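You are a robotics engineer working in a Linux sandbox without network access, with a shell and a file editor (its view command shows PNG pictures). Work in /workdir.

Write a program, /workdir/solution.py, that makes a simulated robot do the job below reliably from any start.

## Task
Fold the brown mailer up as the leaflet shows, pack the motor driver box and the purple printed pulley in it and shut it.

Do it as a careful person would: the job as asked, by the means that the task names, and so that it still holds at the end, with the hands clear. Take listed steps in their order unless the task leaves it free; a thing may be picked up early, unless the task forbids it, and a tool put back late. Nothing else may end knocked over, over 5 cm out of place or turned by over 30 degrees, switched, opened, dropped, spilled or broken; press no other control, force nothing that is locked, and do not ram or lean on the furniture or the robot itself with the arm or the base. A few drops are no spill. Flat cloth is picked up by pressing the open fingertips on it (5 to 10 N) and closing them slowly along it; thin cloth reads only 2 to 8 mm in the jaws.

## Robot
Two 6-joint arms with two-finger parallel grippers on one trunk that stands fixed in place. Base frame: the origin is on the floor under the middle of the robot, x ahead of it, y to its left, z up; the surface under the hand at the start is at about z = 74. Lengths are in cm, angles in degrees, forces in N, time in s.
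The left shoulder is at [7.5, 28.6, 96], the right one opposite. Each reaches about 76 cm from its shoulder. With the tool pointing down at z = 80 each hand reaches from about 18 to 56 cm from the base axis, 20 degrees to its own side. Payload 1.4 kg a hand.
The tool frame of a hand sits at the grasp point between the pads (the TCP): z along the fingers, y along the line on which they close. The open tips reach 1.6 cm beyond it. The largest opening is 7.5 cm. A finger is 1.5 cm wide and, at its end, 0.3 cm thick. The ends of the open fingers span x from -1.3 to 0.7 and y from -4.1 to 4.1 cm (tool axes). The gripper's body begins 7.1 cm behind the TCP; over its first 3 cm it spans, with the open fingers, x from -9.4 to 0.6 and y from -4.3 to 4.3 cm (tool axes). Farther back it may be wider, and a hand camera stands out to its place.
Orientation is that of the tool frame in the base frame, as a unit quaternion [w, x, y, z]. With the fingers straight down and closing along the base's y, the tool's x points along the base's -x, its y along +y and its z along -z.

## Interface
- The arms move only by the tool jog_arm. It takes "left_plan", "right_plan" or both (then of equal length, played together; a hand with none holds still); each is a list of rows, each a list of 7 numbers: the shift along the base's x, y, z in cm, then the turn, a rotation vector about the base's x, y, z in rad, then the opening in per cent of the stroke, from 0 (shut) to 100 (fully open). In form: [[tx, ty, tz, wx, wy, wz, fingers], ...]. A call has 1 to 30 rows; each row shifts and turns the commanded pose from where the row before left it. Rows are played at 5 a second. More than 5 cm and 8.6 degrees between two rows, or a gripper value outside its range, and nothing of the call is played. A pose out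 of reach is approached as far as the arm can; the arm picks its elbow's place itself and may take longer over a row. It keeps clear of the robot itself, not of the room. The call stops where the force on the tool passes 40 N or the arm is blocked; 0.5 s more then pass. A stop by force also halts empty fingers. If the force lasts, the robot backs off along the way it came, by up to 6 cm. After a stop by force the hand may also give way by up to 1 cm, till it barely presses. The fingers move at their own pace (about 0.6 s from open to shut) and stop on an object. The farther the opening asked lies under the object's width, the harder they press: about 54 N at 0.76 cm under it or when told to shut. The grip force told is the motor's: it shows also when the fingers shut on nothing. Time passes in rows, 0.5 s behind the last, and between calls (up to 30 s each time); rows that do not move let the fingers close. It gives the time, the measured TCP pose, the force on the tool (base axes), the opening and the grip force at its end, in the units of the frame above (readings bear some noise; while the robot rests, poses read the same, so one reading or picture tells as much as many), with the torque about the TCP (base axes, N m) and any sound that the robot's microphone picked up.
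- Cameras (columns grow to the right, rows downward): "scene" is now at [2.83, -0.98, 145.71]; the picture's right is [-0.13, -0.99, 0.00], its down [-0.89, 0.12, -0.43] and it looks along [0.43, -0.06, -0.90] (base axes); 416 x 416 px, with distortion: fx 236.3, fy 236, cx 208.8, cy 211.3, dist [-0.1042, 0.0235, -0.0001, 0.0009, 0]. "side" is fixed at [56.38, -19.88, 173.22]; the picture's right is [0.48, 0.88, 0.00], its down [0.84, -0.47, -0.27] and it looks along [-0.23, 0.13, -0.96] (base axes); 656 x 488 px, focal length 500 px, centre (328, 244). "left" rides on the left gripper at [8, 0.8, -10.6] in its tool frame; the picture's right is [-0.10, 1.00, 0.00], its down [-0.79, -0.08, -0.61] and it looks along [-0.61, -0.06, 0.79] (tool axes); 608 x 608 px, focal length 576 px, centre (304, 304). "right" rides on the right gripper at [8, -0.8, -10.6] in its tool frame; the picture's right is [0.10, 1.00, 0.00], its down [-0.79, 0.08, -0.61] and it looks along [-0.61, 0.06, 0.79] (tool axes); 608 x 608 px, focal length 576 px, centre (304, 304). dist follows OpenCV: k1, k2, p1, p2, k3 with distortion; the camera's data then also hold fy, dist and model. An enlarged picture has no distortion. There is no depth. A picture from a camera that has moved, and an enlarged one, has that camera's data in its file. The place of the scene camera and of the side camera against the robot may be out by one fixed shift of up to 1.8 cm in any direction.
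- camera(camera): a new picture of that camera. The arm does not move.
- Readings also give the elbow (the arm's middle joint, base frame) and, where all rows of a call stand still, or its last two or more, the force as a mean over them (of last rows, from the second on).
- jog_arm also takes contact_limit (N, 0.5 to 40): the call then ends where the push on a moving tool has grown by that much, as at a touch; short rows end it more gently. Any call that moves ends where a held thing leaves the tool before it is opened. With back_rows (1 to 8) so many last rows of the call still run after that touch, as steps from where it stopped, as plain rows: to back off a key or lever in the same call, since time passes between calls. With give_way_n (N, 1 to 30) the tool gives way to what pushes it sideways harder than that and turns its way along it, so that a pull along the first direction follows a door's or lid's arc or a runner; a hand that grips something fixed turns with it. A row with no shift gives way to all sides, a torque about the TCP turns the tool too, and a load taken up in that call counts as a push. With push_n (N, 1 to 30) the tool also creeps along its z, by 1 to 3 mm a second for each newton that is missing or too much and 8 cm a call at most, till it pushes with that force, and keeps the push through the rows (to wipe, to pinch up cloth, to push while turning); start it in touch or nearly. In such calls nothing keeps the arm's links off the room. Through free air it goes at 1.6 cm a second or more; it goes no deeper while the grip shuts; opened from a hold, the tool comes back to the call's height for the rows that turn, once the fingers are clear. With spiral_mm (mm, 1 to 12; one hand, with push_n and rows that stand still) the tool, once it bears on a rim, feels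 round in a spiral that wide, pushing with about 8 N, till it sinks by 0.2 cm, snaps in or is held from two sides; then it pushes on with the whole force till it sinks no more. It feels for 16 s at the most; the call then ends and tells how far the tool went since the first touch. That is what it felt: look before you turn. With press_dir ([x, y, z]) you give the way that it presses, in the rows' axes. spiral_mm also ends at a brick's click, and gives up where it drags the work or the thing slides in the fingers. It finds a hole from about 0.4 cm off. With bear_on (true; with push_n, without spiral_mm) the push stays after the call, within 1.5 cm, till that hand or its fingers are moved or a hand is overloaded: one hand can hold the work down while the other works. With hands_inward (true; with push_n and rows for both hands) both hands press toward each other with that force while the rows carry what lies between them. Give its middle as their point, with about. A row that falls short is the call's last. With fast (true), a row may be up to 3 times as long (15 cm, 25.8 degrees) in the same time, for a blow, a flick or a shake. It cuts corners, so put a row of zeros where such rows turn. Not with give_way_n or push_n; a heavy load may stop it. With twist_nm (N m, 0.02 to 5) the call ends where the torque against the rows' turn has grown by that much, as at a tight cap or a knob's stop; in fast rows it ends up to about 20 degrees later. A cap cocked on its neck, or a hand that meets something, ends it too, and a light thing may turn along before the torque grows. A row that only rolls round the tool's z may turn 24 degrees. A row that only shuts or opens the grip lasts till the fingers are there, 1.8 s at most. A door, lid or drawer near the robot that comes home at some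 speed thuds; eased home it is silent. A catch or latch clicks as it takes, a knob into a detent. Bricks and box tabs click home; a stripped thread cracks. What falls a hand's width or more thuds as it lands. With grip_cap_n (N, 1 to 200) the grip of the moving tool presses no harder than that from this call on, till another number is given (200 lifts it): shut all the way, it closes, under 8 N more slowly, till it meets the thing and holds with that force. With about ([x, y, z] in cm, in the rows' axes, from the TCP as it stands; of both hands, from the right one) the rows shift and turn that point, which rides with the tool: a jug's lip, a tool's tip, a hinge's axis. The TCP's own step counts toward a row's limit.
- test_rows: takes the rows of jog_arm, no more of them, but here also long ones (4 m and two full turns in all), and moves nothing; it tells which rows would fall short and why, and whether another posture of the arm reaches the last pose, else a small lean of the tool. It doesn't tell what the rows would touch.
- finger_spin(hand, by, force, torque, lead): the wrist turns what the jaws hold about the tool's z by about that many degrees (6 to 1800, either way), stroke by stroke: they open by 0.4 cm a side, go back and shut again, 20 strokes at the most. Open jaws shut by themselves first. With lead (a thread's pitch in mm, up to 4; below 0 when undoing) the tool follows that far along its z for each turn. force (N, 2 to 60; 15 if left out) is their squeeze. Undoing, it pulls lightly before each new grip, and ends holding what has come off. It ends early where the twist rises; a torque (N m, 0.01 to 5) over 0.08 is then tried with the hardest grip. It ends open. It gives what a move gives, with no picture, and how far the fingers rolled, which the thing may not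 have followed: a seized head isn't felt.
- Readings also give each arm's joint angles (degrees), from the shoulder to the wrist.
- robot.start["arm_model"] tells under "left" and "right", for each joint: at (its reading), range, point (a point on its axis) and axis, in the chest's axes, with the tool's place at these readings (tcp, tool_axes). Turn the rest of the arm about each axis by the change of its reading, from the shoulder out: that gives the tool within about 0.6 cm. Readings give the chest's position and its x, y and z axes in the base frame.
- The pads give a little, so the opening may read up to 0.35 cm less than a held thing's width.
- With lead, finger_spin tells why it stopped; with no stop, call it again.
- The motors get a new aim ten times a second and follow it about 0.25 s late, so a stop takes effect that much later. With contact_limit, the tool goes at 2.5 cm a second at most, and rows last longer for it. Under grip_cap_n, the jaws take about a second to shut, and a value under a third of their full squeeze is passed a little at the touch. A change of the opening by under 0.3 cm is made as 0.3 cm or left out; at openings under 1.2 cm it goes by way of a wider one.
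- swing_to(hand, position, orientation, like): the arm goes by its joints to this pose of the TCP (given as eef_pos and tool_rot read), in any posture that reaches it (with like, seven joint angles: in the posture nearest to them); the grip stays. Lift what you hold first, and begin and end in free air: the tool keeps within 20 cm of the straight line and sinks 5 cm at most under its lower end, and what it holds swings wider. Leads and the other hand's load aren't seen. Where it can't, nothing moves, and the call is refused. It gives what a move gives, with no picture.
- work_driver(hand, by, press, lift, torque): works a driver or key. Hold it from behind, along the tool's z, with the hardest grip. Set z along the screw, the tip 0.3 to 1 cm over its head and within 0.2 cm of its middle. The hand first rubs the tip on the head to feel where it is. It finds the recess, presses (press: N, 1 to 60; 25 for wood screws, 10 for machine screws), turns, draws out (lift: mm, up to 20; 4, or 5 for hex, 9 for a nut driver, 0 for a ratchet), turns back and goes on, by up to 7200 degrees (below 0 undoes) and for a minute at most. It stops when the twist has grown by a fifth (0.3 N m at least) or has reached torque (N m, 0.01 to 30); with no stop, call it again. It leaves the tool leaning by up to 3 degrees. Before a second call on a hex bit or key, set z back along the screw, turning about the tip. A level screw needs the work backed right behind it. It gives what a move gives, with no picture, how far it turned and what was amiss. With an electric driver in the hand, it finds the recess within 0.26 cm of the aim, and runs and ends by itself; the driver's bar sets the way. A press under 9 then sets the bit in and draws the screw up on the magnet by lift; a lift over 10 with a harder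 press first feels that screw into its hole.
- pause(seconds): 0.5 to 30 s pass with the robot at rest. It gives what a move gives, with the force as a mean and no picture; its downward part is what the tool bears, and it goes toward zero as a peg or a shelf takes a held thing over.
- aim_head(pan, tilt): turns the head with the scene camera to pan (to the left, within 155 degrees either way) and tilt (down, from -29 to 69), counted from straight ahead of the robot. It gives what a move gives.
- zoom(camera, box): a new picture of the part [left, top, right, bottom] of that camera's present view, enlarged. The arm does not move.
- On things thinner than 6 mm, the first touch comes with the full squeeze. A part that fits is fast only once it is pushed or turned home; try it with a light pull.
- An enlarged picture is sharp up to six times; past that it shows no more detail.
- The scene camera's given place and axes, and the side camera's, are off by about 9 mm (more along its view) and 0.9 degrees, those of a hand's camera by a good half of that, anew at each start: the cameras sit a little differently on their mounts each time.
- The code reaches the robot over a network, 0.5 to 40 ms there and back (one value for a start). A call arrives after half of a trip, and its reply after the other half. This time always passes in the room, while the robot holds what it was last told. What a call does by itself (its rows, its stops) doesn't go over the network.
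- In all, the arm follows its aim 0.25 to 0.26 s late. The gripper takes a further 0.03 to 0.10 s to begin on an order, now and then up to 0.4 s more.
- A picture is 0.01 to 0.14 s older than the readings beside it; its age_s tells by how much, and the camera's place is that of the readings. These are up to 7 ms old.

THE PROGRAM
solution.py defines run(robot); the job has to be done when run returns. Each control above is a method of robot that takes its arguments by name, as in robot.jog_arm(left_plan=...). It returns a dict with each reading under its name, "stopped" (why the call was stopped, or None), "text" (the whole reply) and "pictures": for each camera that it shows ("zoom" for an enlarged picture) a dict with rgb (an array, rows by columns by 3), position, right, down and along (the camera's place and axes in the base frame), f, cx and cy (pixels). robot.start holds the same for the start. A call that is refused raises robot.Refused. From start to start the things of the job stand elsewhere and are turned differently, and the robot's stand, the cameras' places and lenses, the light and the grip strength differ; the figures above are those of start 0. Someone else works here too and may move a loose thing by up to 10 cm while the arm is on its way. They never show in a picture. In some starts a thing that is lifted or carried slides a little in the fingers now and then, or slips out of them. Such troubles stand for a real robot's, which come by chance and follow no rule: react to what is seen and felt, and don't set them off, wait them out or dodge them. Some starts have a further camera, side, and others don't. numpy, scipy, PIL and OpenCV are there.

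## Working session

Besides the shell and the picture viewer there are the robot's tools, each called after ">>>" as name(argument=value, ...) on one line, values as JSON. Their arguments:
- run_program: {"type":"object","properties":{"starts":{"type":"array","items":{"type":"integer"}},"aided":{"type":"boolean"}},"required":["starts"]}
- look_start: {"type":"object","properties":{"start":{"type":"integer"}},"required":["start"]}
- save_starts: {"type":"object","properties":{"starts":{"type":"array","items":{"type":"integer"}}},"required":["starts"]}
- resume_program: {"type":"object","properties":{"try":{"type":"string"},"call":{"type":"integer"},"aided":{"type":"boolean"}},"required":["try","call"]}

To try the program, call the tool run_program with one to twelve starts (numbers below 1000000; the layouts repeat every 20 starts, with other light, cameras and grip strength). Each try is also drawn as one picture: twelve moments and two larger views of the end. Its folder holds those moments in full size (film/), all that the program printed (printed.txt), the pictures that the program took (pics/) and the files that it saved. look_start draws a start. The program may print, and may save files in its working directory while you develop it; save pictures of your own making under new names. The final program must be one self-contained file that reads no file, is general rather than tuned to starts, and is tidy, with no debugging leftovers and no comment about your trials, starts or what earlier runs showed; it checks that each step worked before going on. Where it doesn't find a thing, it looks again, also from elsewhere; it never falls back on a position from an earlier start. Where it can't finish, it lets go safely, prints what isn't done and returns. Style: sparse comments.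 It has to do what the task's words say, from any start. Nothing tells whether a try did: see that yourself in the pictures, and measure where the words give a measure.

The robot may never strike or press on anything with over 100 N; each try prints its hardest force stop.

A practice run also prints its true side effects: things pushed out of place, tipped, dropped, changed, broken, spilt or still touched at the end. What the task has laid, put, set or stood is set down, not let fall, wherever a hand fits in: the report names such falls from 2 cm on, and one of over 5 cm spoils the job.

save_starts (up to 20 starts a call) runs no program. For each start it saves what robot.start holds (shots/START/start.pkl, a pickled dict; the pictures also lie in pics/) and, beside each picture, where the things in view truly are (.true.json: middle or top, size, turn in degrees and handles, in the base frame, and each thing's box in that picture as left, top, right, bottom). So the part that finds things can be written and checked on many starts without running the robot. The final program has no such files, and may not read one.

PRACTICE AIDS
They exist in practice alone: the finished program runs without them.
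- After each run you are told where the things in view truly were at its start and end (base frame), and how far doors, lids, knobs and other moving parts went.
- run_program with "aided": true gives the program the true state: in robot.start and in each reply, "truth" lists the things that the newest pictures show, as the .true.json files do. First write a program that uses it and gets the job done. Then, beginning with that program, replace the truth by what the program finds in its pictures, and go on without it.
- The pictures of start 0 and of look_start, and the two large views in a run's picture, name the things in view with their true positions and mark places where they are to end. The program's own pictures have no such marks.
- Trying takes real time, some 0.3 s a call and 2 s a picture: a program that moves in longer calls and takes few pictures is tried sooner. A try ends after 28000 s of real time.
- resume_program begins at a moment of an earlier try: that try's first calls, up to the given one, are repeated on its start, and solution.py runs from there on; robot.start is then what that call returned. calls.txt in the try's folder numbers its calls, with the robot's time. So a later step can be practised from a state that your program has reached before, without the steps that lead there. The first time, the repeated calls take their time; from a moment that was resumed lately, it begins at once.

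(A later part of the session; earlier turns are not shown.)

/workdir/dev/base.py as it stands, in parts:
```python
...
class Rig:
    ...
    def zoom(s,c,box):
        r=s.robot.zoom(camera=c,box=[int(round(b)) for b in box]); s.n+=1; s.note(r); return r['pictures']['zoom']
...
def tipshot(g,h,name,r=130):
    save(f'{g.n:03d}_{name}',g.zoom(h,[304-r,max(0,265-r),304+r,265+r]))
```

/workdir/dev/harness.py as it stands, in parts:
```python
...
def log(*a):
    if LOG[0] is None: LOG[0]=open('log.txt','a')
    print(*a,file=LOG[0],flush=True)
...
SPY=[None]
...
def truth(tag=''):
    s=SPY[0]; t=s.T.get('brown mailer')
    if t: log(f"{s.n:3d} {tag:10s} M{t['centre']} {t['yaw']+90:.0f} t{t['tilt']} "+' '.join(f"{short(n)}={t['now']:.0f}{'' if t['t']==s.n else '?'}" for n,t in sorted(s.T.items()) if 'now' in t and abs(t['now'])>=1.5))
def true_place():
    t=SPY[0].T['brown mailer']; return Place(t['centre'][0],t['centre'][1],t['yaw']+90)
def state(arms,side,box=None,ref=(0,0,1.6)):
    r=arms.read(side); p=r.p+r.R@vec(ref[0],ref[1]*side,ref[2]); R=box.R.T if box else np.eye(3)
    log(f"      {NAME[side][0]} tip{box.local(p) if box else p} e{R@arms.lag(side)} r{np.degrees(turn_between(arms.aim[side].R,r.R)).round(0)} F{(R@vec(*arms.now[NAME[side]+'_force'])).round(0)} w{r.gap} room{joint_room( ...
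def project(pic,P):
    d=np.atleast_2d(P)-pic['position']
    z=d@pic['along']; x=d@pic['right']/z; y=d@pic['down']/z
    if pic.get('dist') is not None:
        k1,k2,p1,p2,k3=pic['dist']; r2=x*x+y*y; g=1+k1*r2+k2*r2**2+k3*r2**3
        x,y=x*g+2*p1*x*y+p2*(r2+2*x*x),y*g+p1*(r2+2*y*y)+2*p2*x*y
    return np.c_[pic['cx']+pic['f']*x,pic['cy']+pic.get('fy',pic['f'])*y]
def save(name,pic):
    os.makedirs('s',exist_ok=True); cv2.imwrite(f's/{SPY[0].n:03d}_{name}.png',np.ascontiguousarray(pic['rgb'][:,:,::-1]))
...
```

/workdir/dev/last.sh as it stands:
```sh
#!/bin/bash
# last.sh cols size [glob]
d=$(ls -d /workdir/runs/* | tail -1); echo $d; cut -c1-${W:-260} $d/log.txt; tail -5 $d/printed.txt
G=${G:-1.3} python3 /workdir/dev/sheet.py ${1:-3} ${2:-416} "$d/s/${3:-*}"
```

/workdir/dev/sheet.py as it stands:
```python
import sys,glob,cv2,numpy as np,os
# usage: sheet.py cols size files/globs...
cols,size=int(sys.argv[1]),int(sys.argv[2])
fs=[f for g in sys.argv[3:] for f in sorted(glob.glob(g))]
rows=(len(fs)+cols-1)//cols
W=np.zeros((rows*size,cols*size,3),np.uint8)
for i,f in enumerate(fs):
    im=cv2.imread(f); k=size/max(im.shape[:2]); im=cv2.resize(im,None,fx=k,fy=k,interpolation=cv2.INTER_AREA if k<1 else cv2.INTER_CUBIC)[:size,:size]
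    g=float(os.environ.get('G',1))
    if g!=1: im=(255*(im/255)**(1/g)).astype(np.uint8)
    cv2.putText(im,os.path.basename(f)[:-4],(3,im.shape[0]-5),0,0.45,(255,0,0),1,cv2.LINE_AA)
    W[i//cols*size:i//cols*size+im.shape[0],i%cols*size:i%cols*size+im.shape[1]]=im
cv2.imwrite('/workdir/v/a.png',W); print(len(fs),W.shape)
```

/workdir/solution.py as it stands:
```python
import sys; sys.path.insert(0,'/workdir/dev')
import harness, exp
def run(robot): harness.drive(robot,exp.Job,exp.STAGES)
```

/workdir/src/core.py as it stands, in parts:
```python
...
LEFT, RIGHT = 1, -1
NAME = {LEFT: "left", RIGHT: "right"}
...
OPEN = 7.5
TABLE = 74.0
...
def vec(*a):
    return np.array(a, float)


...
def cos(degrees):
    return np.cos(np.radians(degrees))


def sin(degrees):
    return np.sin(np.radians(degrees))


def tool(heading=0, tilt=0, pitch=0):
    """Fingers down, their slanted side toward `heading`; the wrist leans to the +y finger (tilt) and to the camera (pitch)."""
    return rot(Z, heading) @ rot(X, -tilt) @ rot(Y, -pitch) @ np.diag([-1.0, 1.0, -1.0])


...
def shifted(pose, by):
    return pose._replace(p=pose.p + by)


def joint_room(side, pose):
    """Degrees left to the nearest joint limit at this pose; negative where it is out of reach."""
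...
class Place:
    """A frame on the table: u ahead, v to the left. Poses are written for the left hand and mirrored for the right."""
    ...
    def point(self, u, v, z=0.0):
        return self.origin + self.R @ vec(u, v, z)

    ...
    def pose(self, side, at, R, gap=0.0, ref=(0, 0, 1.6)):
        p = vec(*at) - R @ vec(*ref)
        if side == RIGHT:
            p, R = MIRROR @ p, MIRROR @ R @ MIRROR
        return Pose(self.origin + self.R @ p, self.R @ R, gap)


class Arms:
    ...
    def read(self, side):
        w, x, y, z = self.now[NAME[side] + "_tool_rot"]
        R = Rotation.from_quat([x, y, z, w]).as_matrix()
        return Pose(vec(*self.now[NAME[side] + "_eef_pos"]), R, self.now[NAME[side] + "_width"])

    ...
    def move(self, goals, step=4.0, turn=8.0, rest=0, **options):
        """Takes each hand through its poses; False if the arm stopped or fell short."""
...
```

```bash
cd /workdir; for r in 012 013 014; do echo "== $r"; cat runs/${r}_start7/solution.py | tail -n +7 | cut -c1-200; cut -c1-140 runs/${r}_start7/log.txt 2>/dev/null| grep -v "^l p" | sed 's/M\[.*tilt0//' | head -30; done
```

```text
== 012
    g.go(left=m.pose((0,7,3),L,100,tl))
    g.go(left=m.pose((0,7,-1.7),L,100,tl),step=1); log(g.st('left'))
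    R=tool(0,(0,-35)); tr=A(0,-4.05,1.6)
    g.go(right=m.pose((0,-22.6,3),R,100,tr))
    g.go(right=m.pose((0,-22.6,-.8),R,100,tr),step=1)
    z0=m.loc(g.pos('right')+g.ori('right')@tr)[2]; log('z0',z0)
    g.go(right=m.pose((0,-22.6,z0-0.3),R,100,tr),step=0.5)
    g.go(right=m.pose((0,-19.8,z0-0.3),R,100,tr),step=0.5); log(brief(g,'right'))
    arc=lambda r,a,g_=100,t=tr,R_=R:m.pose((0,-9.33-r*np.cos(np.radians(a)),r*np.sin(np.radians(a))),R_,g_,t)
    for a in (10,20,30,40,50):
        g.go(right=arc(10.7,a),step=0.5); log(a,brief(g,'right'),angles(g))
    snap(g,'a50',m)
    g.go(right=[arc(14,40),arc(15,10)],step=1); log('free',angles(g)); snap(g,'free',m)
    g.go(right=arc(15,10),rest=25); log('free',angles(g))
    R=tool(0,(0,-50))
    g.go(right=[arc(15,3,0,TIP,R),arc(8,6,0,TIP,R)],step=1); log('under',brief(g,'right'),angles(g))
    for top in (60,80,100,120,140,160):
        g.go(right=[arc(5,a,0,TIP,R) for a in range(20,top+1,10)],step=0.6); log(top,brief(g,'right'),angles(g)); snap(g,f'a{top}',m)
        g.go(right=[arc(5,a,0,TIP,R) for a in range(top,19,-10)],step=1.2); log('   free',angles(g))
    g.go(right=arc(5,20,0,TIP,R),rest=28); log('   free',angles(g))
    robot.pause(seconds=20)
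    g.go(right=arc(5,20,0,TIP,R),rest=1); log('   free',angles(g));snap(g,'end',m)
z0 0.11488453765564088
r e[ 0.24 -1.54  0.22] F[-0.4 -5.3  5.6]
10 r e[-0.04 -0.38 -0.5 ] F[-4.2 -1.4  0.3]  
20 r e[-0.11 -0.26 -0.42] F[ 0.   0.2 -0.1]  
30 r e[-0.12 -0.24 -0.47] F[-0.3 -0.4 -2. ]  
40 r e[-0.03 -0.12 -0.44] F[ 0.1  0.  -0.4]  
50 r e[-0.09 -0.08 -0.45] F[ 0.2  0.3 -0.3]  
free  
free  
under r e[ 0.26 -3.01 -0.18] F[  0.4 -17.1   8.8]  
60 r e[-0.32 -0.24 -0.85] F[-0.9 -0.9  1.7]  
   free  
80 r e[-0.33 -0.2  -0.38] F[-0.1 -1.  -0.6]  
   free  
100 r e[-0.18 -0.12  0.1 ] F[ 3.3 -0.6 -1.4]  
   free  
120 r e[-0.09 -0.03  0.1 ] F[-0.9 -0.7  0.3]  
   free  
140 r e[-0.14 -0.26  0.14] F[-2.   0.   0.2]  
   free  
160 r e[-0.15 -0.18  0.11] F[-0.8 -0.6  2. ]  
   free  
   free  
   free  
== 013
    g.go(left=m.pose((0,7,3),L,100,tl))
    g.go(left=m.pose((0,7,-1.7),L,100,tl),step=1); log(g.st('left'))
    R=tool(0,(0,-15)); tr=A(0,-4.05,1.6)
    g.go(right=m.pose((0,-22.6,3),R,100,tr))
    g.go(right=m.pose((0,-22.6,-.8),R,100,tr),step=1)
    z0=m.loc(g.pos('right')+g.ori('right')@tr)[2]; log('z0',z0)
    g.go(right=m.pose((0,-22.6,z0-0.3),R,100,tr),step=0.5)
    g.go(right=m.pose((0,-19.8,z0-0.3),R,100,tr),step=0.5); log(brief(g,'right'))
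    arc=lambda r,a,g_=100,t=tr,R_=R:m.pose((0,-9.33-r*np.cos(np.radians(a)),r*np.sin(np.radians(a))),R_,g_,t)
    for a in (3,6,10,20,30,40,50):
        g.go(right=arc(10.7,a,R_=tool(0,(0,-15-a*0.7))),step=0.3); log(a,brief(g,'right'),angles(g))
    if g.T['right outer wall']['now']<5: return
    R=tool(0,(0,-50))
    snap(g,'a50',m)
    g.go(right=[arc(14,40,R_=R),arc(15,10,R_=R)],step=1); log('free',angles(g)); snap(g,'free',m)
    g.go(right=arc(15,10,R_=R),rest=25); log('free',angles(g))
    R=tool(0,(0,-50))
    g.go(right=[arc(15,3,0,TIP,R),arc(8,6,0,TIP,R)],step=1); log('under',brief(g,'right'),angles(g))
    for top in (60,80,100,120,140,160):
        g.go(right=[arc(5,a,0,TIP,R) for a in range(20,top+1,10)],step=0.6); log(top,brief(g,'right'),angles(g)); snap(g,f'a{top}',m)
        g.go(right=[arc(5,a,0,TIP,R) for a in range(top,19,-10)],step=1.2); log('   free',angles(g))
    g.go(right=arc(5,20,0,TIP,R),rest=28); log('   free',angles(g))
    robot.pause(seconds=20)
    g.go(right=arc(5,20,0,TIP,R),rest=1); log('   free',angles(g));snap(g,'end',m)
z0 -0.05737643757530009
r e[-0.09 -1.37  0.13] F[-2.3 -3.1  2.4]
3 r e[-0.03 -1.16 -0.6 ] F[ 4.8  0.9 -2.2]  
6 r e[-0.02 -1.18 -0.6 ] F[ 6.3 -0.4 -3. ]  rouwa=2
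10 r e[-0.02 -1.24 -0.76] F[ 1.2 -1.6 -1.4]  rinwa=2 rouwa=4 rwato=2
20 r e[ 0.04 -1.36 -0.84] F[ 2.5 -2.5 -0.4]  rinwa=6 rouwa=7 rwato=7
30 r e[ 0.04 -1.47 -0.88] F[ 0.6 -3.   0.1]  rinwa=11 rouwa=10 rwato=12
40 r e[ 0.14 -0.38 -0.28] F[ 3.3 -0.9 -0.6]  rinwa=-2 rwato=9
50 r e[-0.05 -0.01 -0.27] F[ 2.4  0.2 -0.9]  rinwa=-2 rwato=9
== 014
    g.go(left=m.pose((0,7,3),L,100,tl))
    g.go(left=m.pose((0,7,-1.7),L,100,tl),step=1)
    R=tool(0,(0,-15)); tr=A(0,-4.05,1.6)
    g.go(right=m.pose((0,-22.6,3),R,100,tr))
    g.go(right=m.pose((0,-22.6,-.8),R,100,tr),step=1)
    z0=m.loc(g.pos('right')+g.ori('right')@tr)[2]; log('z0',z0)
    g.go(right=m.pose((0,-22.6,z0-0.3),R,100,tr),step=0.5)
    g.go(right=m.pose((0,-19.8,z0-0.3),R,100,tr),step=0.5); log(brief(g,'right'))
    arc=lambda r,a,g_=100,t=tr,R_=R:m.pose((0,-9.33-r*np.cos(np.radians(a)),r*np.sin(np.radians(a))),R_,g_,t)
    for a in (3,10,20,25):
        g.go(right=arc(10.7,a,R_=tool(0,(0,-15-a*0.5))),step=0.3); log(a,brief(g,'right'),angles(g))
    g.go(right=arc(14,20,R_=tool(0,(0,-30))),step=0.3);log('free',angles(g))
    R=tool(0,(0,-60))
    g.go(right=arc(14,10,R_=R),rest=10); log('free',angles(g))
    g.go(right=m.pose((0,-23,-0.4),R,100,tr),step=1)
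    g.go(right=m.pose((0,-20,-0.1),R,100,tr),step=0.5); log('under',brief(g,'right'),angles(g))
    for a in (10,20,30,40,50,60):
        g.go(right=arc(10,a,R_=R),step=0.6); log(a,brief(g,'right'),angles(g))
    snap(g,'a60',m)
    g.go(right=[arc(10,a,R_=R) for a in (40,20,5)]+[arc(14,5,R_=R)],step=1); log('free',angles(g)); snap(g,'free',m)
    R=tool(0,(0,-55))
    g.go(right=[arc(15,3,0,TIP,R),arc(8,8,0,TIP,R)],step=1); log('under',brief(g,'right'),angles(g))
    for top in (60,90,120,150):
        g.go(right=[arc(5,a,0,TIP,R) for a in range(20,top+1,10)],step=0.6); log(top,brief(g,'right'),angles(g)); snap(g,f'a{top}',m)
        g.go(right=[arc(5,a,0,TIP,R) for a in range(top,19,-10)],step=1.2); log('   free',angles(g))
    g.go(right=arc(5,20,0,TIP,R),rest=28); log('   free',angles(g))
    robot.pause(seconds=20)
    g.go(right=arc(5,20,0,TIP,R),rest=1); log('   free',angles(g));snap(g,'end',m)
z0 -0.08729029210644512
r e[ 0.   -1.33  0.18] F[-1.6 -3.1  0.8]
3 r e[ 0.04 -1.09 -0.62] F[ 2.  -2.2 -1.6]  
10 r e[ 0.   -1.2  -0.58] F[-2.3 -2.2  0.5]  rinwa=2 rouwa=4 rwato=3
20 r e[ 0.06 -1.32 -0.81] F[ 2.  -2.   0.1]  rinwa=6 rouwa=8 rwato=7
25 r e[ 0.08 -1.41 -0.93] F[ 6.1 -0.9 -1.2]  rinwa=8 rouwa=9 rwato=9
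free  
free  
under r e[ 1.1  -1.43  0.4 ] F[  1.6 -10.2   5.4]  
10 r e[ 0.61 -1.92 -1.38] F[  1.9 -10.4  -1.4]  
20 r e[-0.04 -0.08 -0.67] F[ 2.  -0.8 -0.9]  
30 r e[ 0.   -0.09 -0.57] F[ 1.2  0.  -0.8]  
40 r e[-0.02 -0.11 -0.38] F[ 0.4 -0.6 -1.1]  
50 r e[-0.16 -0.09 -0.13] F[ 2.2  0.2 -1.7]  
60 r e[-0.23 -0.03 -0.19] F[ 5.2 -1.3 -2.2]  
free  
under r e[-0.09 -0.12 -0.04] F[ 1.4 -0.3 -1.3]  
60 r e[-0.22 -0.06 -0.21] F[ 1.  -0.6 -1. ]  
   free  
90 r e[-0.31 -0.16 -0.2 ] F[ 0.  -0.9 -1.2]  
   free  
120 r e[-0.11 -0.05  0.13] F[-0.4 -1.9  1.4]  
   free  
150 r e[-0.09 -0.1   0.19] F[-1.  -1.   1.8]  
   free  
   free  
   free  
```

```bash
cd /workdir; cat > dev/exp.py <<'E'
from harness import *
def pad(gap,sign=1,x=0.0): return (x,sign*(gap/2),1.6)
class Job:
    def __init__(s,robot):
        s.robot=robot; s.arms=Arms(robot); s.box=None
    def look(s): s.box=true_place()
    def travel(s,goals,z=None):
        """up, over, down"""
        a=s.arms; paths={}
        for side,g in goals.items():
            h=max(z or 0,TABLE+12,g.p[2]); c=a.aim[side]
            paths[side]=[c._replace(p=vec(*c.p[:2],max(c.p[2],h))),g._replace(p=vec(*g.p[:2],h)),g]
        return a.move(paths,step=4.5)
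    def hold_pose(s,side,u,w,z,heading=-90,gap=OPEN,pitch=35): return s.box.pose(side,(u,w,z),tool(heading,0,pitch),gap,(0.6,0,1.6))
    def touch(s,side,pose):
        """presses on the table at pose, returns how far above the nominal height it was felt"""
        s.arms.move({side:shifted(pose,-0.9*Z)},step=1.0)
        return s.arms.read(side).p[2]-pose.p[2]
    def flap(s,side,u,hinge,L,tilt,pitch,over,hold,heading=0,gap=5):
        s.look(); a=s.arms; b=s.box; ref=pad(gap,1,0.6 if pitch else 0); R=tool(heading,tilt,pitch)
        P=lambda al,r,dz=0: b.pose(side,(u,hinge+r*cos(al),r*sin(al)+dz),R,gap,ref)
        s.travel({-side:s.hold_pose(-side,*hold,2),side:P(0,L+1.1,2)})
        a.move({-side:s.hold_pose(-side,*hold,-2.2)},step=1.5)
        s.look(); b=s.box
        z0=s.touch(side,P(0,L+1.1)); log('== side',side,'tilt',tilt,'pitch',pitch,'over',over,'z0',round(z0,2))
        a.move({side:[P(0,L+1.1,z0-.45),P(0,L-over,z0-.45)]},step=0.8); state(a,side,b,ref); truth('push')
        for als in ((3,6,10),(15,20),(25,30),(35,40),(45,50)):
            a.move({side:[P(al,L-over,z0+0.6) for al in als]},step=0.8); state(a,side,b,ref); truth(str(als[-1]))
        a.move({side:[P(35,L+1.5,z0)]},step=0.8); truth('free')
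    def test(s):
        s.flap(RIGHT,0,9.33,12.1,5,0,2.6,(0,3))
        s.flap(LEFT,0,9.33,12.1,5,12,2.6,(0,3),heading=5)
        s.flap(RIGHT,17.7,8.2,4.9,5,15,2.2,(16,3),heading=5)
STAGES=['test']
E
```

```text
(no output)
```

>>> run_program(starts=[7], aided=true)

```text
start 7: the program ran to its end; ended at 51 s after 31 calls; force stops 0; side effects: post box lid is still touched; picture: runs/019_start7/film.png
truly, at the start (base frame, cm): brown mailer middle [36.4, 7.1, 74.1], turned -90.0 degrees; motor driver box middle [51.8, 38.2, 74.9], turned -108.0 degrees; brown mailer inside top [36.8, 7.1, 74.3], turned -90.0 degrees; purple printed pulley middle [47.6, -22.8, 74.8], turned -163.0 degrees; teal t-shirt middle [61.9, -42.0, 77.5], its own corners (two of the hem, then the upper outer ends) [[53.8, -41.6, 74.2], [61.4, -39.7, 74.1], [63.5, -51.9, 74.1], [55.8, -34.7, 74.3]], the middle of its top edge [71.1, -47.3, 74.2], 17% lying open; napkin middle [59.6, 53.8, 76.2], its own corners [[49.9, 55.8, 75.0], [54.1, 45.5, 74.1], [56.6, 46.9, 74.1], [70.3, 63.3, 74.1]], 23% lying open; brown mailer left inner wall middle [36.4, 25.9, 74.1], turned to 0.0 degrees (shut 90.0, open 0.0); brown mailer left wall top middle [36.4, 22.7, 74.1], turned to 0.0 degrees (shut 90.0, open 0.0); brown mailer right inner wall middle [36.4, -11.7, 74.1], turned to 0.0 degrees (shut 90.0, open 0.0); brown mailer left outer wall middle [36.4, 19.4, 74.1], turned to -0.0 degrees (shut 90.0, open 0.0); brown mailer right wall top middle [36.4, -8.5, 74.1], turned to 0.0 degrees (shut 90.0, open 0.0); brown mailer left front ear middle [28.2, 18.5, 74.1], turned to -0.0 degrees (shut 90.0, open 0.0)
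truly, at the end (base frame, cm): brown mailer middle [37.0, 7.3, 74.2], turned -90.0 degrees; motor driver box middle [51.8, 38.2, 74.9], turned -108.0 degrees; brown mailer inside top [37.4, 7.3, 74.3], turned -90.0 degrees; purple printed pulley middle [47.6, -22.8, 74.8], turned -163.0 degrees; brown mailer lid middle [53.6, 7.4, 74.1], turned to 0.0 degrees (shut 90.0, open 0.0); brown mailer right lid wing middle [53.7, -3.0, 74.2], turned to 0.5 degrees (shut 90.0, open 0.0); brown mailer left lid wing middle [53.6, 17.7, 74.2], turned to 0.0 degrees (shut 90.0, open 0.0); brown mailer back wall middle [45.4, 7.3, 74.1], turned to -0.0 degrees (shut 90.0, open 0.0); brown mailer tuck flap middle [61.4, 7.4, 74.2], turned to 0.0 degrees (shut 90.0, open 0.0); brown mailer right back ear middle [45.3, -4.0, 74.2], turned to 0.0 degrees (shut 90.0, open 0.0); brown mailer left back ear middle [45.2, 18.7, 74.2], turned to 0.0 degrees (shut 90.0, open 0.0); brown mailer right outer wall middle [37.1, -5.0, 74.2], turned to 0.0 degrees (shut 90.0, open 0.0); brown mailer right wall top middle [37.1, -8.3, 74.2], turned to -0.1 degrees (shut 90.0, open 0.0); brown mailer left outer wall middle [37.0, 19.6, 74.2], turned to 0.1 degrees (shut 90.0, open 0.0); brown mailer right inner wall middle [37.1, -11.5, 74.2], turned to 0.1 degrees (shut 90.0, open 0.0); brown mailer left wall top middle [37.0, 22.9, 74.2], turned to 2.3 degrees (shut 90.0, open 0.0)
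truly, parts that move: brown mailer left inner wall turns from 90 (shut) to 0 (open) degrees: 0 at the start, -1.6 to 14.3 on the way, -1.6 at the end; brown mailer left wall top turns from 90 (shut) to 0 (open) degrees: 0 at the start, -0.1 to 16 on the way, 2.3 at the end; brown mailer right inner wall turns from 90 (shut) to 0 (open) degrees: 0 at the start, 0 to 0.1 on the way, 0.1 at the end; brown mailer left outer wall turns from 90 (shut) to 0 (open) degrees: -0 at the start, -0 to 11.4 on the way, 0.1 at the end; brown mailer right wall top turns from 90 (shut) to 0 (open) degrees: 0 at the start, -0.1 to 0 on the way, -0.1 at the end; brown mailer left front ear turns from 90 (shut) to 0 (open) degrees: -0 at the start, -0 to -0 on the way, 0 at the end; brown mailer right outer wall turns from 90 (shut) to 0 (open) degrees: -0 at the start, -0 to -0 on the way, 0 at the end; brown mailer back wall turns from 90 (shut) to 0 (open) degrees: -0 at the start, -0 to -0 on the way, -0 at the end
```

```bash
cd /workdir; cat runs/019*/log.txt
```

```text
== side -1 tilt 5 pitch 0 over 2.6 z0 -0.08
      r tip[  0.02 -20.08   0.15] e[ 0.02 -1.18  0.58] r[-2.  0.  0.] F[-4. -6.  4.] w5.02 room51
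  4 push       M[36.7, 6.6, 74.1] 0 t0 
      r tip[  0.05 -19.05   1.83] e[ 0.05 -0.35 -0.36] r[-1. -0.  0.] F[-1. -1. -0.] w4.99 room49
  5 10         M[36.7, 6.6, 74.1] 0 t0 
      r tip[  0.02 -18.66   3.45] e[ 0.02 -0.38 -0.35] r[-1.  0.  0.] F[ 1. -1. -0.] w4.99 room46
  6 20         M[36.7, 6.6, 74.1] 0 t0 
      r tip[  0.09 -17.92   4.94] e[ 0.09 -0.34 -0.35] r[-1.  0.  0.] F[-1.  0. -2.] w4.99 room43
  7 30         M[36.7, 6.6, 74.1] 0 t0 
      r tip[  0.19 -16.99   6.34] e[ 0.19 -0.36 -0.31] r[-1.  0.  0.] F[-1.  0. -2.] w4.99 room40
  8 40         M[36.7, 6.6, 74.1] 0 t0 
      r tip[  0.07 -15.85   7.61] e[ 0.07 -0.39 -0.21] r[-1.  0.  0.] F[-3. -2.  0.] w4.99 room36
  9 50         M[36.7, 6.6, 74.1] 0 t0 
 10 free       M[36.7, 6.6, 74.1] 0 t0 
== side 1 tilt 5 pitch 12 over 2.6 z0 -0.12
      l tip[-0.01 21.22  0.02] e[-0.01  2.25  0.4 ] r[ 5. -0.  0.] F[-3.  9.  8.] w5.02 room50
 14 push       M[37.0, 7.4, 74.1] 0 t0 Lin=2
      l tip[ 0.   21.03  2.01] e[ 0.02  2.2  -0.33] r[ 5. -0.  1.] F[-4.  6. -0.] w5.04 room51
 15 10         M[37.0, 7.4, 74.1] 0 t0 Lin=4 Lou=5 Lto=5
      l tip[ 0.02 20.56  3.65] e[ 0.03  2.16 -0.28] r[ 5. -0.  1.] F[-4.  3.  0.] w5.04 room52
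 16 20         M[37.0, 7.4, 74.1] 0 t0 Lin=10 Lou=7 Lto=11
      l tip[ 0.03 19.71  5.28] e[ 0.03  2.01 -0.14] r[ 5. -0.  0.] F[0. 5. 1.] w5.04 room53
 17 30         M[37.0, 7.4, 74.1] 0 t0 Lin=14 Lou=11 Lto=16
      l tip[-0.12 17.04  6.39] e[-0.11  0.39 -0.25] r[1. 0. 0.] F[-3.  2. -1.] w4.99 room55
 18 40         M[37.0, 7.4, 74.1] 0 t0 Lin=-2 Lto=2
      l tip[-0.12 15.69  7.51] e[-0.12  0.24 -0.27] r[ 1.  0. -0.] F[-1.  0. -2.] w4.99 room57
 19 50         M[37.0, 7.4, 74.1] 0 t0 Lin=-2 Lto=2
 20 free       M[37.0, 7.4, 74.1] 0 t0 Lin=-2 Lto=2
   !! 21 37.2 None ["right hand out of reach, approached as far as the arm can: row 16 (row 16: the arm can't take that pose from this posture; short by 0.8 cm and 4.0 degrees)"]
== side -1 tilt 5 pitch 15 over 2.2 z0 0.11
   !! 24 44.0 None ["right hand out of reach, approached as far as the arm can: row 5 (row 5: the arm can't take that pose from this posture; short by 0.5 cm and 0.0 degrees)"]
      r tip[ 17.6  -13.47  -0.03] e[0. 0. 0.] r[0. 0. 0.] F[-1. -3.  5.] w4.88 room0
 24 push       M[37.0, 7.3, 74.2] 0 t0 Lin=-2? Lto=2
   !! 25 44.9 None ["right hand out of reach, approached as far as the arm can: row 2 (row 2: the arm can't take that pose from this posture; short by 0.8 cm and 0.0 degrees)"]
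      r tip[ 17.85 -12.66   0.4 ] e[0. 0. 0.] r[0. 0. 0.] F[-1. -2.  4.] w4.88 room1
 25 10         M[37.0, 7.3, 74.2] 0 t0 Lin=-2? Lto=2
   !! 26 45.8 None ["right hand out of reach, approached as far as the arm can: row 2 (row 2: the arm can't take that pose from this posture; short by 0.7 cm and 1.0 degrees)"]
      r tip[ 18.24 -12.31   0.89] e[0. 0. 0.] r[0. 0. 0.] F[-3. -3.  4.] w4.88 room4
 26 20         M[37.0, 7.3, 74.2] 0 t0 Lin=-2? Lto=2
   !! 27 46.5 None ["right hand out of reach, approached as far as the arm can: row 1 (row 1: the arm can't take that pose from this posture; short by 0.4 cm and 0.0 degrees)"]
      r tip[ 17.78 -12.11   0.35] e[0. 0. 0.] r[0. 0. 0.] F[ 0. -2.  1.] w4.91 room-0
 27 30         M[37.0, 7.3, 74.2] 0 t0 Lin=-2? Lto=2
   !! 28 47.5 None ["right hand out of reach, approached as far as the arm can: row 2 (row 2: the arm can't take that pose from this posture; short by 0.8 cm and 0.0 degrees)"]
      r tip[ 18.03 -11.94   0.77] e[0. 0. 0.] r[0. 0. 0.] F[ 0. -3.  2.] w4.91 room8
 28 40         M[37.0, 7.3, 74.2] 0 t0 Lin=-2? Lto=2
   !! 29 48.2 None ["right hand out of reach, approached as far as the arm can: row 1 (row 1: the arm can't take that pose from this posture; short by 0.4 cm and 0.0 degrees)"]
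      r tip[ 17.65 -12.1    0.46] e[0. 0. 0.] r[0. 0. 0.] F[ 8.  2. -0.] w4.91 room8
 29 50         M[37.0, 7.3, 74.2] 0 t0 Lin=-2? Lto=2
 30 free       M[37.0, 7.3, 74.2] 0 t0 Lin=-2? Lto=2
 31 =test      M[37.0, 7.3, 74.2] 0 t0 Lin=-2? Lto=2
CK test call 31 clock 51 real 64
```

```bash
cd /workdir; python3 - <<'E'
s=open('dev/exp.py').read()
s=s[:s.index('    def flap(')]
s+='''    def tipshot(s,side,name,gap,sign=1,r=60):
        y=(sign*gap/2)*side; c=vec(8,0.8*side,-10.6); d=vec(0.3,y,1.6)-c
        rt,dn,al=vec(-.1*side,1,0),vec(-.79,-.08*side,-.61),vec(-.61,-.06*side,.79)
        u,v=304+576*(d@rt)/(d@al),304+576*(d@dn)/(d@al)
        save(name,s.robot.zoom(camera=NAME[side],box=[int(u-r),int(v-r),int(u+r),int(v+r)])['pictures']['zoom'])
    def flap(s,side,u,edge,hold,gap=6):
        s.look(); a=s.arms; b=s.box
        def P(w,z,head,tilt,pitch,x): return b.pose(side,(u,w,z),tool(head,tilt,pitch),gap,pad(gap,1,x))
        o=(-8,17,-8,-0.6)
        s.travel({-side:s.hold_pose(-side,*hold,2),side:P(edge+1.1,2,*o)})
        a.move({-side:s.hold_pose(-side,*hold,-2.2)},step=1.5)
        s.look(); b=s.box
        z0=s.touch(side,P(edge+1.1,0,*o)); log('== side',side,'z0',round(z0,2))
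        def step(name,poses,st=0.8):
            a.move({side:poses},step=st); state(a,side,b,pad(gap,1,-0.6)); truth(name); s.tipshot(side,name,gap)
        step('push',[P(edge+1.1,z0-.45,*o),P(edge-2.2,z0-.45,*o)])
        step('lift',[P(edge-2.0,z0+1.8,*o)])
        step('pitch',[P(edge-2.0,z0+2.0,-14,17,22,-0.6)])
        step('yaw',[P(edge-2.0,z0+2.0,20,17,22,-0.6)])
        step('tilt',[P(edge-2.0,z0+2.2,15,55,15,-0.6)])
        step('up',[P(edge-2.5,z0+3.5,15,55,15,-0.6)])
        a.move({side:[P(edge+2,z0+3,15,55,15,-0.6)]},step=0.8); truth('free')
    def test(s):
        s.flap(RIGHT,0,21.45,(0,3))
        s.flap(LEFT,0,21.45,(0,3))
        s.flap(LEFT,17.7,13.1,(15,3))
STAGES=['test']
'''
open('dev/exp.py','w').write(s)
E
```

```text
(no output)
```

>>> run_program(starts=[10], aided=true)

```text
start 10: the program ran to its end; ended at 45 s after 49 calls; force stops 0; side effects: post box back is still touched; post box lid is still touched; picture: runs/020_start10/film.png
truly, at the start (base frame, cm): brown mailer middle [23.6, -8.5, 74.1], turned -93.0 degrees; motor driver box middle [36.0, 23.1, 74.9], turned -75.0 degrees; brown mailer inside top [24.0, -8.5, 74.3], turned -93.0 degrees; purple printed pulley middle [39.0, -37.5, 74.8], turned -175.0 degrees; brown mailer left outer wall middle [24.1, 3.8, 74.1], turned to -0.0 degrees (shut 90.0, open 0.0); brown mailer left wall top middle [24.3, 7.1, 74.1], turned to 0.0 degrees (shut 90.0, open 0.0); brown mailer left back ear middle [32.3, 2.5, 74.1], turned to 0.0 degrees (shut 90.0, open 0.0); brown mailer right back ear middle [31.3, -20.2, 74.1], turned to 0.0 degrees (shut 90.0, open 0.0); brown mailer left inner wall middle [24.4, 10.3, 74.1], turned to 0.0 degrees (shut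 90.0, open 0.0); brown mailer right lid wing middle [39.7, -19.6, 74.1], turned to 0.0 degrees (shut 90.0, open 0.0); brown mailer right inner wall middle [22.7, -27.2, 74.1], turned to 0.0 degrees (shut 90.0, open 0.0); brown mailer right wall top middle [22.9, -24.0, 74.1], turned to 0.0 degrees (shut 90.0, open 0.0); brown mailer left front ear middle [15.9, 3.3, 74.1], turned to -0.0 degrees (shut 90.0, open 0.0); brown mailer right outer wall middle [23.0, -20.7, 74.1], turned to -0.0 degrees (shut 90.0, open 0.0); brown mailer left lid wing middle [40.6, 1.1, 74.1], turned to 0.0 degrees (shut 90.0, open 0.0); brown mailer back wall middle [31.9, -8.8, 74.1], turned to -0.0 degrees (shut 90.0, open 0.0)
truly, at the end (base frame, cm): brown mailer middle [24.5, -8.2, 74.2], turned -94.0 degrees; motor driver box middle [36.0, 23.1, 74.9], turned -75.0 degrees; brown mailer inside top [24.9, -8.2, 74.3], turned -94.0 degrees; purple printed pulley middle [39.0, -37.5, 74.8], turned -175.0 degrees; brown mailer lid middle [41.0, -9.2, 74.1], turned to 0.0 degrees (shut 90.0, open 0.0); brown mailer left lid wing middle [41.7, 1.1, 74.2], turned to 0.0 degrees (shut 90.0, open 0.0); brown mailer right lid wing middle [40.4, -19.6, 74.2], turned to 0.1 degrees (shut 90.0, open 0.0); brown mailer back wall middle [32.8, -8.7, 74.1], turned to -0.0 degrees (shut 90.0, open 0.0); brown mailer tuck flap middle [48.8, -9.7, 74.1], turned to 0.0 degrees (shut 90.0, open 0.0); brown mailer right back ear middle [32.0, -20.0, 74.2], turned to 0.1 degrees (shut 90.0, open 0.0); brown mailer left back ear middle [33.4, 2.6, 74.2], turned to 0.0 degrees (shut 90.0, open 0.0); brown mailer right outer wall middle [23.7, -20.5, 74.1], turned to 0.0 degrees (shut 90.0, open 0.0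); brown mailer left wall top middle [25.4, 7.4, 74.2], turned to 0.0 degrees (shut 90.0, open 0.0); brown mailer left outer wall middle [25.2, 4.1, 74.2], turned to 0.0 degrees (shut 90.0, open 0.0); brown mailer left inner wall middle [25.6, 10.6, 74.2], turned to -0.0 degrees (shut 90.0, open 0.0); brown mailer right wall top middle [23.5, -23.7, 74.2], turned to 0.4 degrees (shut 90.0, open 0.0)
truly, parts that move: brown mailer left outer wall turns from 90 (shut) to 0 (open) degrees: -0 at the start, -0 to -0 on the way, 0 at the end; brown mailer left wall top turns from 90 (shut) to 0 (open) degrees: 0 at the start, 0 to 0 on the way, 0 at the end; brown mailer left back ear turns from 90 (shut) to 0 (open) degrees: 0 at the start, 0 to 0 on the way, 0 at the end; brown mailer right back ear turns from 90 (shut) to 0 (open) degrees: 0 at the start, 0 to 0.1 on the way, 0.1 at the end; brown mailer left inner wall turns from 90 (shut) to 0 (open) degrees: 0 at the start, 0 to 0 on the way, -0 at the end; brown mailer right lid wing turns from 90 (shut) to 0 (open) degrees: 0 at the start, 0 to 0.1 on the way, 0.1 at the end; brown mailer right inner wall turns from 90 (shut) to 0 (open) degrees: 0 at the start, 0 to 4 on the way, 0.6 at the end; brown mailer right wall top turns from 90 (shut) to 0 (open) degrees: 0 at the start, 0 to 4.4 on the way, 0.4 at the end
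```

```bash
cd /workdir; G=1.6 dev/last.sh 6 300
```

```text
/workdir/runs/020_start10
== side -1 z0 0.21
      r tip[ -0.34 -21.31   0.11] e[-0.35 -1.87  0.15] r[-5.  1.  1.] F[ 0. -6.  5.] w5.93 room36
  4 push       M[24.5, -10.2, 74.1] -3 t0 
      r tip[ -0.4  -21.24   1.7 ] e[-0.41 -1.6  -0.5 ] r[-5.  1.  1.] F[-1. -6. -3.] w5.91 room36
  6 lift       M[24.5, -10.2, 74.1] -3 t0 Rin=3 Rou=4 Rto=3
   !! 8 11.2 None ["right hand out of reach, approached as far as the arm can: row 4 (row 4: the arm would meet the robot's body; short by 0.3 cm and 7.0 degrees)"]
      r tip[ -0.23 -21.16   1.77] e[0. 0. 0.] r[0. 0. 0.] F[ 1. -4.  0.] w5.91 room18
  8 pitch      M[24.5, -10.2, 74.1] -3 t0 Rin=4 Rou=4 Rto=4
   !! 10 12.0 None ["right hand out of reach, approached as far as the arm can: row 1 (row 1: the arm would meet the robot's body; short by 0.5 cm and 7.0 degrees)"]
      r tip[ -0.23 -21.16   1.76] e[0. 0. 0.] r[0. 0. 0.] F[ 1. -4. -0.] w5.91 room18
 10 yaw        M[24.5, -10.2, 74.1] -3 t0 Rin=4 Rou=4 Rto=4
   !! 12 12.8 None ["right hand out of reach, approached as far as the arm can: row 1 (row 1: the arm would meet the robot's body; short by 0.3 cm and 7.0 degrees)"]
      r tip[ -0.23 -21.16   1.76] e[0. 0. 0.] r[0. 0. 0.] F[ 1. -4. -1.] w5.91 room18
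 12 tilt       M[24.5, -10.2, 74.1] -3 t0 Rin=4 Rou=4 Rto=4
   !! 14 13.6 None ["right hand out of reach, approached as far as the arm can: row 1 (row 1: the arm would meet the robot's body; short by 0.4 cm and 7.0 degrees)"]
      r tip[ -0.23 -21.16   1.76] e[0. 0. 0.] r[0. 0. 0.] F[ 1. -3.  0.] w5.91 room18
 14 up         M[24.5, -10.2, 74.1] -3 t0 Rin=4 Rou=4 Rto=4
   !! 16 14.4 None ["right hand out of reach, approached as far as the arm can: row 1 (row 1: the arm would meet the robot's body; short by 0.6 cm and 7.0 degrees)"]
 16 free       M[24.5, -10.2, 74.1] -3 t0 Rin=4 Rou=4 Rto=4
   !! 17 15.4 None ["right hand out of reach, approached as far as the arm can: row 2 (row 2: the arm would meet the robot's body; short by 1.4 cm and 0.0 degrees)"]
   !! 18 16.8 None ["right hand out of reach, approached as far as the arm can: row 4 (row 4: the arm would meet the robot's body; short by 1.3 cm and 6.0 degrees)"]
== side 1 z0 0.46
      l tip[ 0.11 19.06  0.45] e[ 0.1  -0.15  0.47] r[-1. -0. -0.] F[-1.  2.  1.] w6.0 room56
 20 push       M[24.3, -8.5, 74.2] -3 t0 
      l tip[-0.19 19.39  2.39] e[-0.18 -0.06  0.13] r[ 0.  0. -0.] F[-2.  0. -2.] w6.0 room55
 22 lift       M[24.3, -8.5, 74.2] -3 t0 
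   !! 24 25.3 None ["left hand out of reach, approached as far as the arm can: row 4 (row 4: the arm would meet the robot's body; short by 0.2 cm and 6.0 degrees)"]
      l tip[ 0.16 19.5   2.66] e[0. 0. 0.] r[0. 0. 0.] F[ 2. -1. -1.] w6.0 room34
 24 pitch      M[24.3, -8.5, 74.2] -3 t0 
   !! 26 26.1 None ["left hand out of reach, approached as far as the arm can: row 1 (row 1: the arm would meet the robot's body; short by 0.3 cm and 6.0 degrees)"]
      l tip[ 0.16 19.45  2.65] e[0. 0. 0.] r[0. 0. 0.] F[ 1. -1. -0.] w6.0 room34
 26 yaw        M[24.3, -8.5, 74.2] -3 t0 
   !! 28 26.9 None ["left hand out of reach, approached as far as the arm can: row 1 (row 1: the arm would meet the robot's body; short by 0.3 cm and 8.0 degrees)"]
      l tip[ 0.16 19.45  2.65] e[0. 0. 0.] r[0. 0. 0.] F[ 2. -0.  0.] w6.0 room34
 28 tilt       M[24.3, -8.5, 74.2] -3 t0 
   !! 30 27.7 None ["left hand out of reach, approached as far as the arm can: row 1 (row 1: the arm would meet the robot's body; short by 0.5 cm and 8.0 degrees)"]
      l tip[ 0.16 19.45  2.65] e[0. 0. 0.] r[0. 0. 0.] F[ 2. -1. -0.] w6.0 room34
 30 up         M[24.3, -8.5, 74.2] -3 t0 
   !! 32 28.6 None ["left hand out of reach, approached as far as the arm can: row 1 (row 1: the arm would meet the robot's body; short by 0.7 cm and 6.0 degrees)"]
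 32 free       M[24.3, -8.5, 74.2] -3 t0 
== side 1 z0 0.07
      l tip[17.87 11.79  0.16] e[0.17 0.85 0.51] r[ 1. -1.  1.] F[-3.  5.  1.] w6.0 room24
 36 push       M[24.5, -8.2, 74.2] -4 t0 
      l tip[17.77 11.55  1.46] e[ 0.07  0.42 -0.44] r[ 1. -1.  1.] F[ 2. -1. -1.] w6.0 room21
 38 lift       M[24.5, -8.2, 74.2] -4 t0 
      l tip[17.82 11.11  2.09] e[0.12 0.01 0.02] r[-0. -0.  0.] F[ 3. -3. -2.] w6.0 room75
 40 pitch      M[24.5, -8.2, 74.2] -4 t0 
      l tip[17.48 11.39  2.04] e[-0.21  0.3  -0.02] r[-0. -0.  0.] F[-1.  1. -1.] w6.0 room62
 42 yaw        M[24.5, -8.2, 74.2] -4 t0 
      l tip[17.86 11.1   2.51] e[0.13 0.   0.24] r[-0. -1.  1.] F[0. 0. 4.] w6.0 room49
 44 tilt       M[24.5, -8.2, 74.2] -4 t0 
      l tip[17.64 10.81  3.33] e[-0.07  0.22 -0.24] r[-0. -0.  1.] F[-1.  1. -2.] w6.0 room49
 46 up         M[24.5, -8.2, 74.2] -4 t0 
 48 free       M[24.5, -8.2, 74.2] -4 t0 
 49 =test      M[24.5, -8.2, 74.2] -4 t0 
CK test call 49 clock 45 real 59
18 (900, 1800, 3)
```

View /workdir/v/a.png

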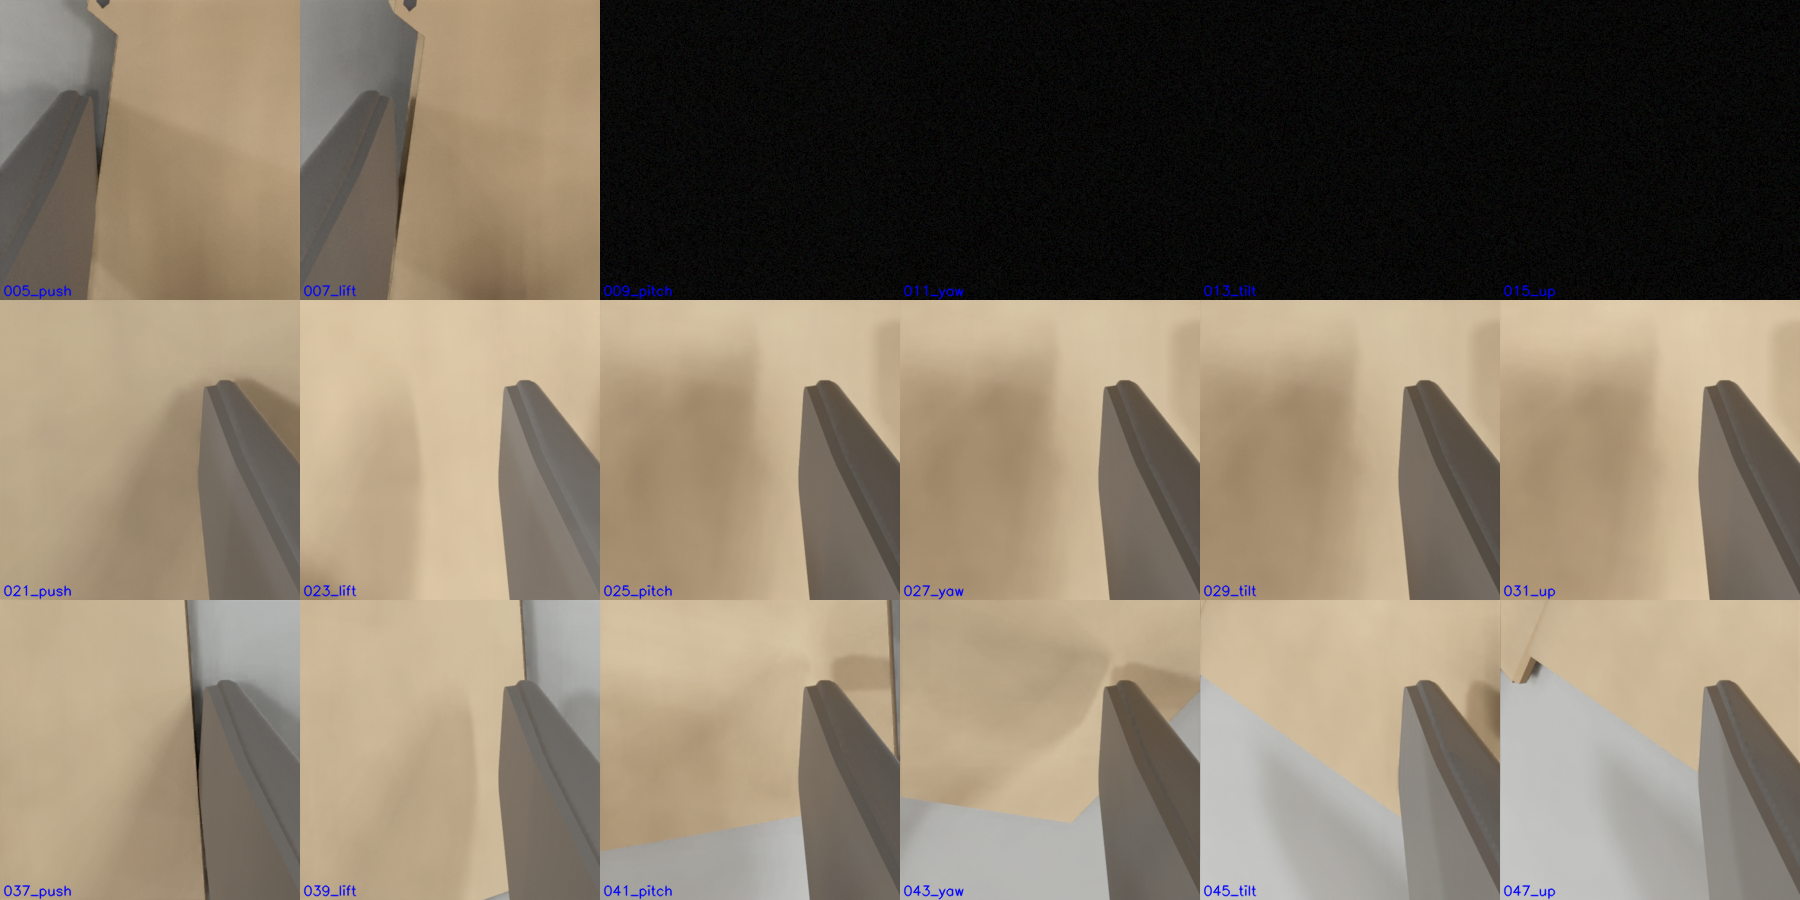

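```bash
cd /workdir
cat > dev/exp_cal.py <<'E'
from harness import *
from exp import Job as J0
class Job(J0):
    def data(s):
        s.look(); a=s.arms; b=s.box; D=dict(truth=SPY[0].T['brown mailer'],views=[],model=s.robot.start['arm_model'])
        park=lambda side:Place(0,0,0).pose(side,(28,40,18),tool(0,0,0),OPEN)
        s.travel({side:park(side) for side in NAME})
        sc=s.robot.camera(camera='scene')['pictures']['scene']; D['scene']=sc; D['tiles']=[]
        for u in (-4,8,20):
            for v in (-14,0,14):
                c=project(sc,b.point(u,v,0))[0]; D['tiles'].append(s.robot.zoom(camera='scene',box=[int(x) for x in(c[0]-34,c[1]-34,c[0]+34,c[1]+34)])['pictures']['zoom'])
        c=project(sc,b.point(6,0,0))[0]; D['all']=s.robot.zoom(camera='scene',box=[int(x) for x in(c[0]-90,c[1]-90,c[0]+90,c[1]+90)])['pictures']['zoom']
        for side in NAME:
            for at,o,gap in [((-2,14,16),(0,0,-15),7.5),((-2,14,8),(0,15,-10),7.5),((-2,16,5),(0,45,0),7.5),((0,12,12),(-45,0,0),4),((0,8,10),(-90,0,10),4),((0,8,6),(-90,0,30),2),
                             ((-6,4,8),(-90,-20,0),0),((0,0,14),(-120,0,-10),7.5),((0,-4,12),(-90,0,10),7.5),((6,10,12),(-30,20,10),7.5),((10,10,6),(0,20,20),6),((-2,14,16),(0,0,-15),7.5)]:
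                p=b.pose(side,at,tool(*o),gap)
                if joint_room(side,p)<3: continue
                ok=a.move({side:p},step=4.5,rest=2)
                r=s.robot.camera(camera=NAME[side])
                D['views'].append(dict(side=side,pic=r['pictures'][NAME[side]],pose=tuple(a.read(side)),aim=tuple(a.aim[side]),q=a.now[NAME[side]+'_joint angles'],F=a.now[NAME[side]+'_force']))
            s.travel({side:park(side)})
        pickle.dump(D,open('D.pkl','wb'))
STAGES=['data']
E
sed -i 's/import harness, exp$/import harness, exp_cal as exp/' solution.py; cat solution.py
```

```text
import sys; sys.path.insert(0,'/workdir/dev')
import harness, exp_cal as exp
def run(robot): harness.drive(robot,exp.Job,exp.STAGES)
```

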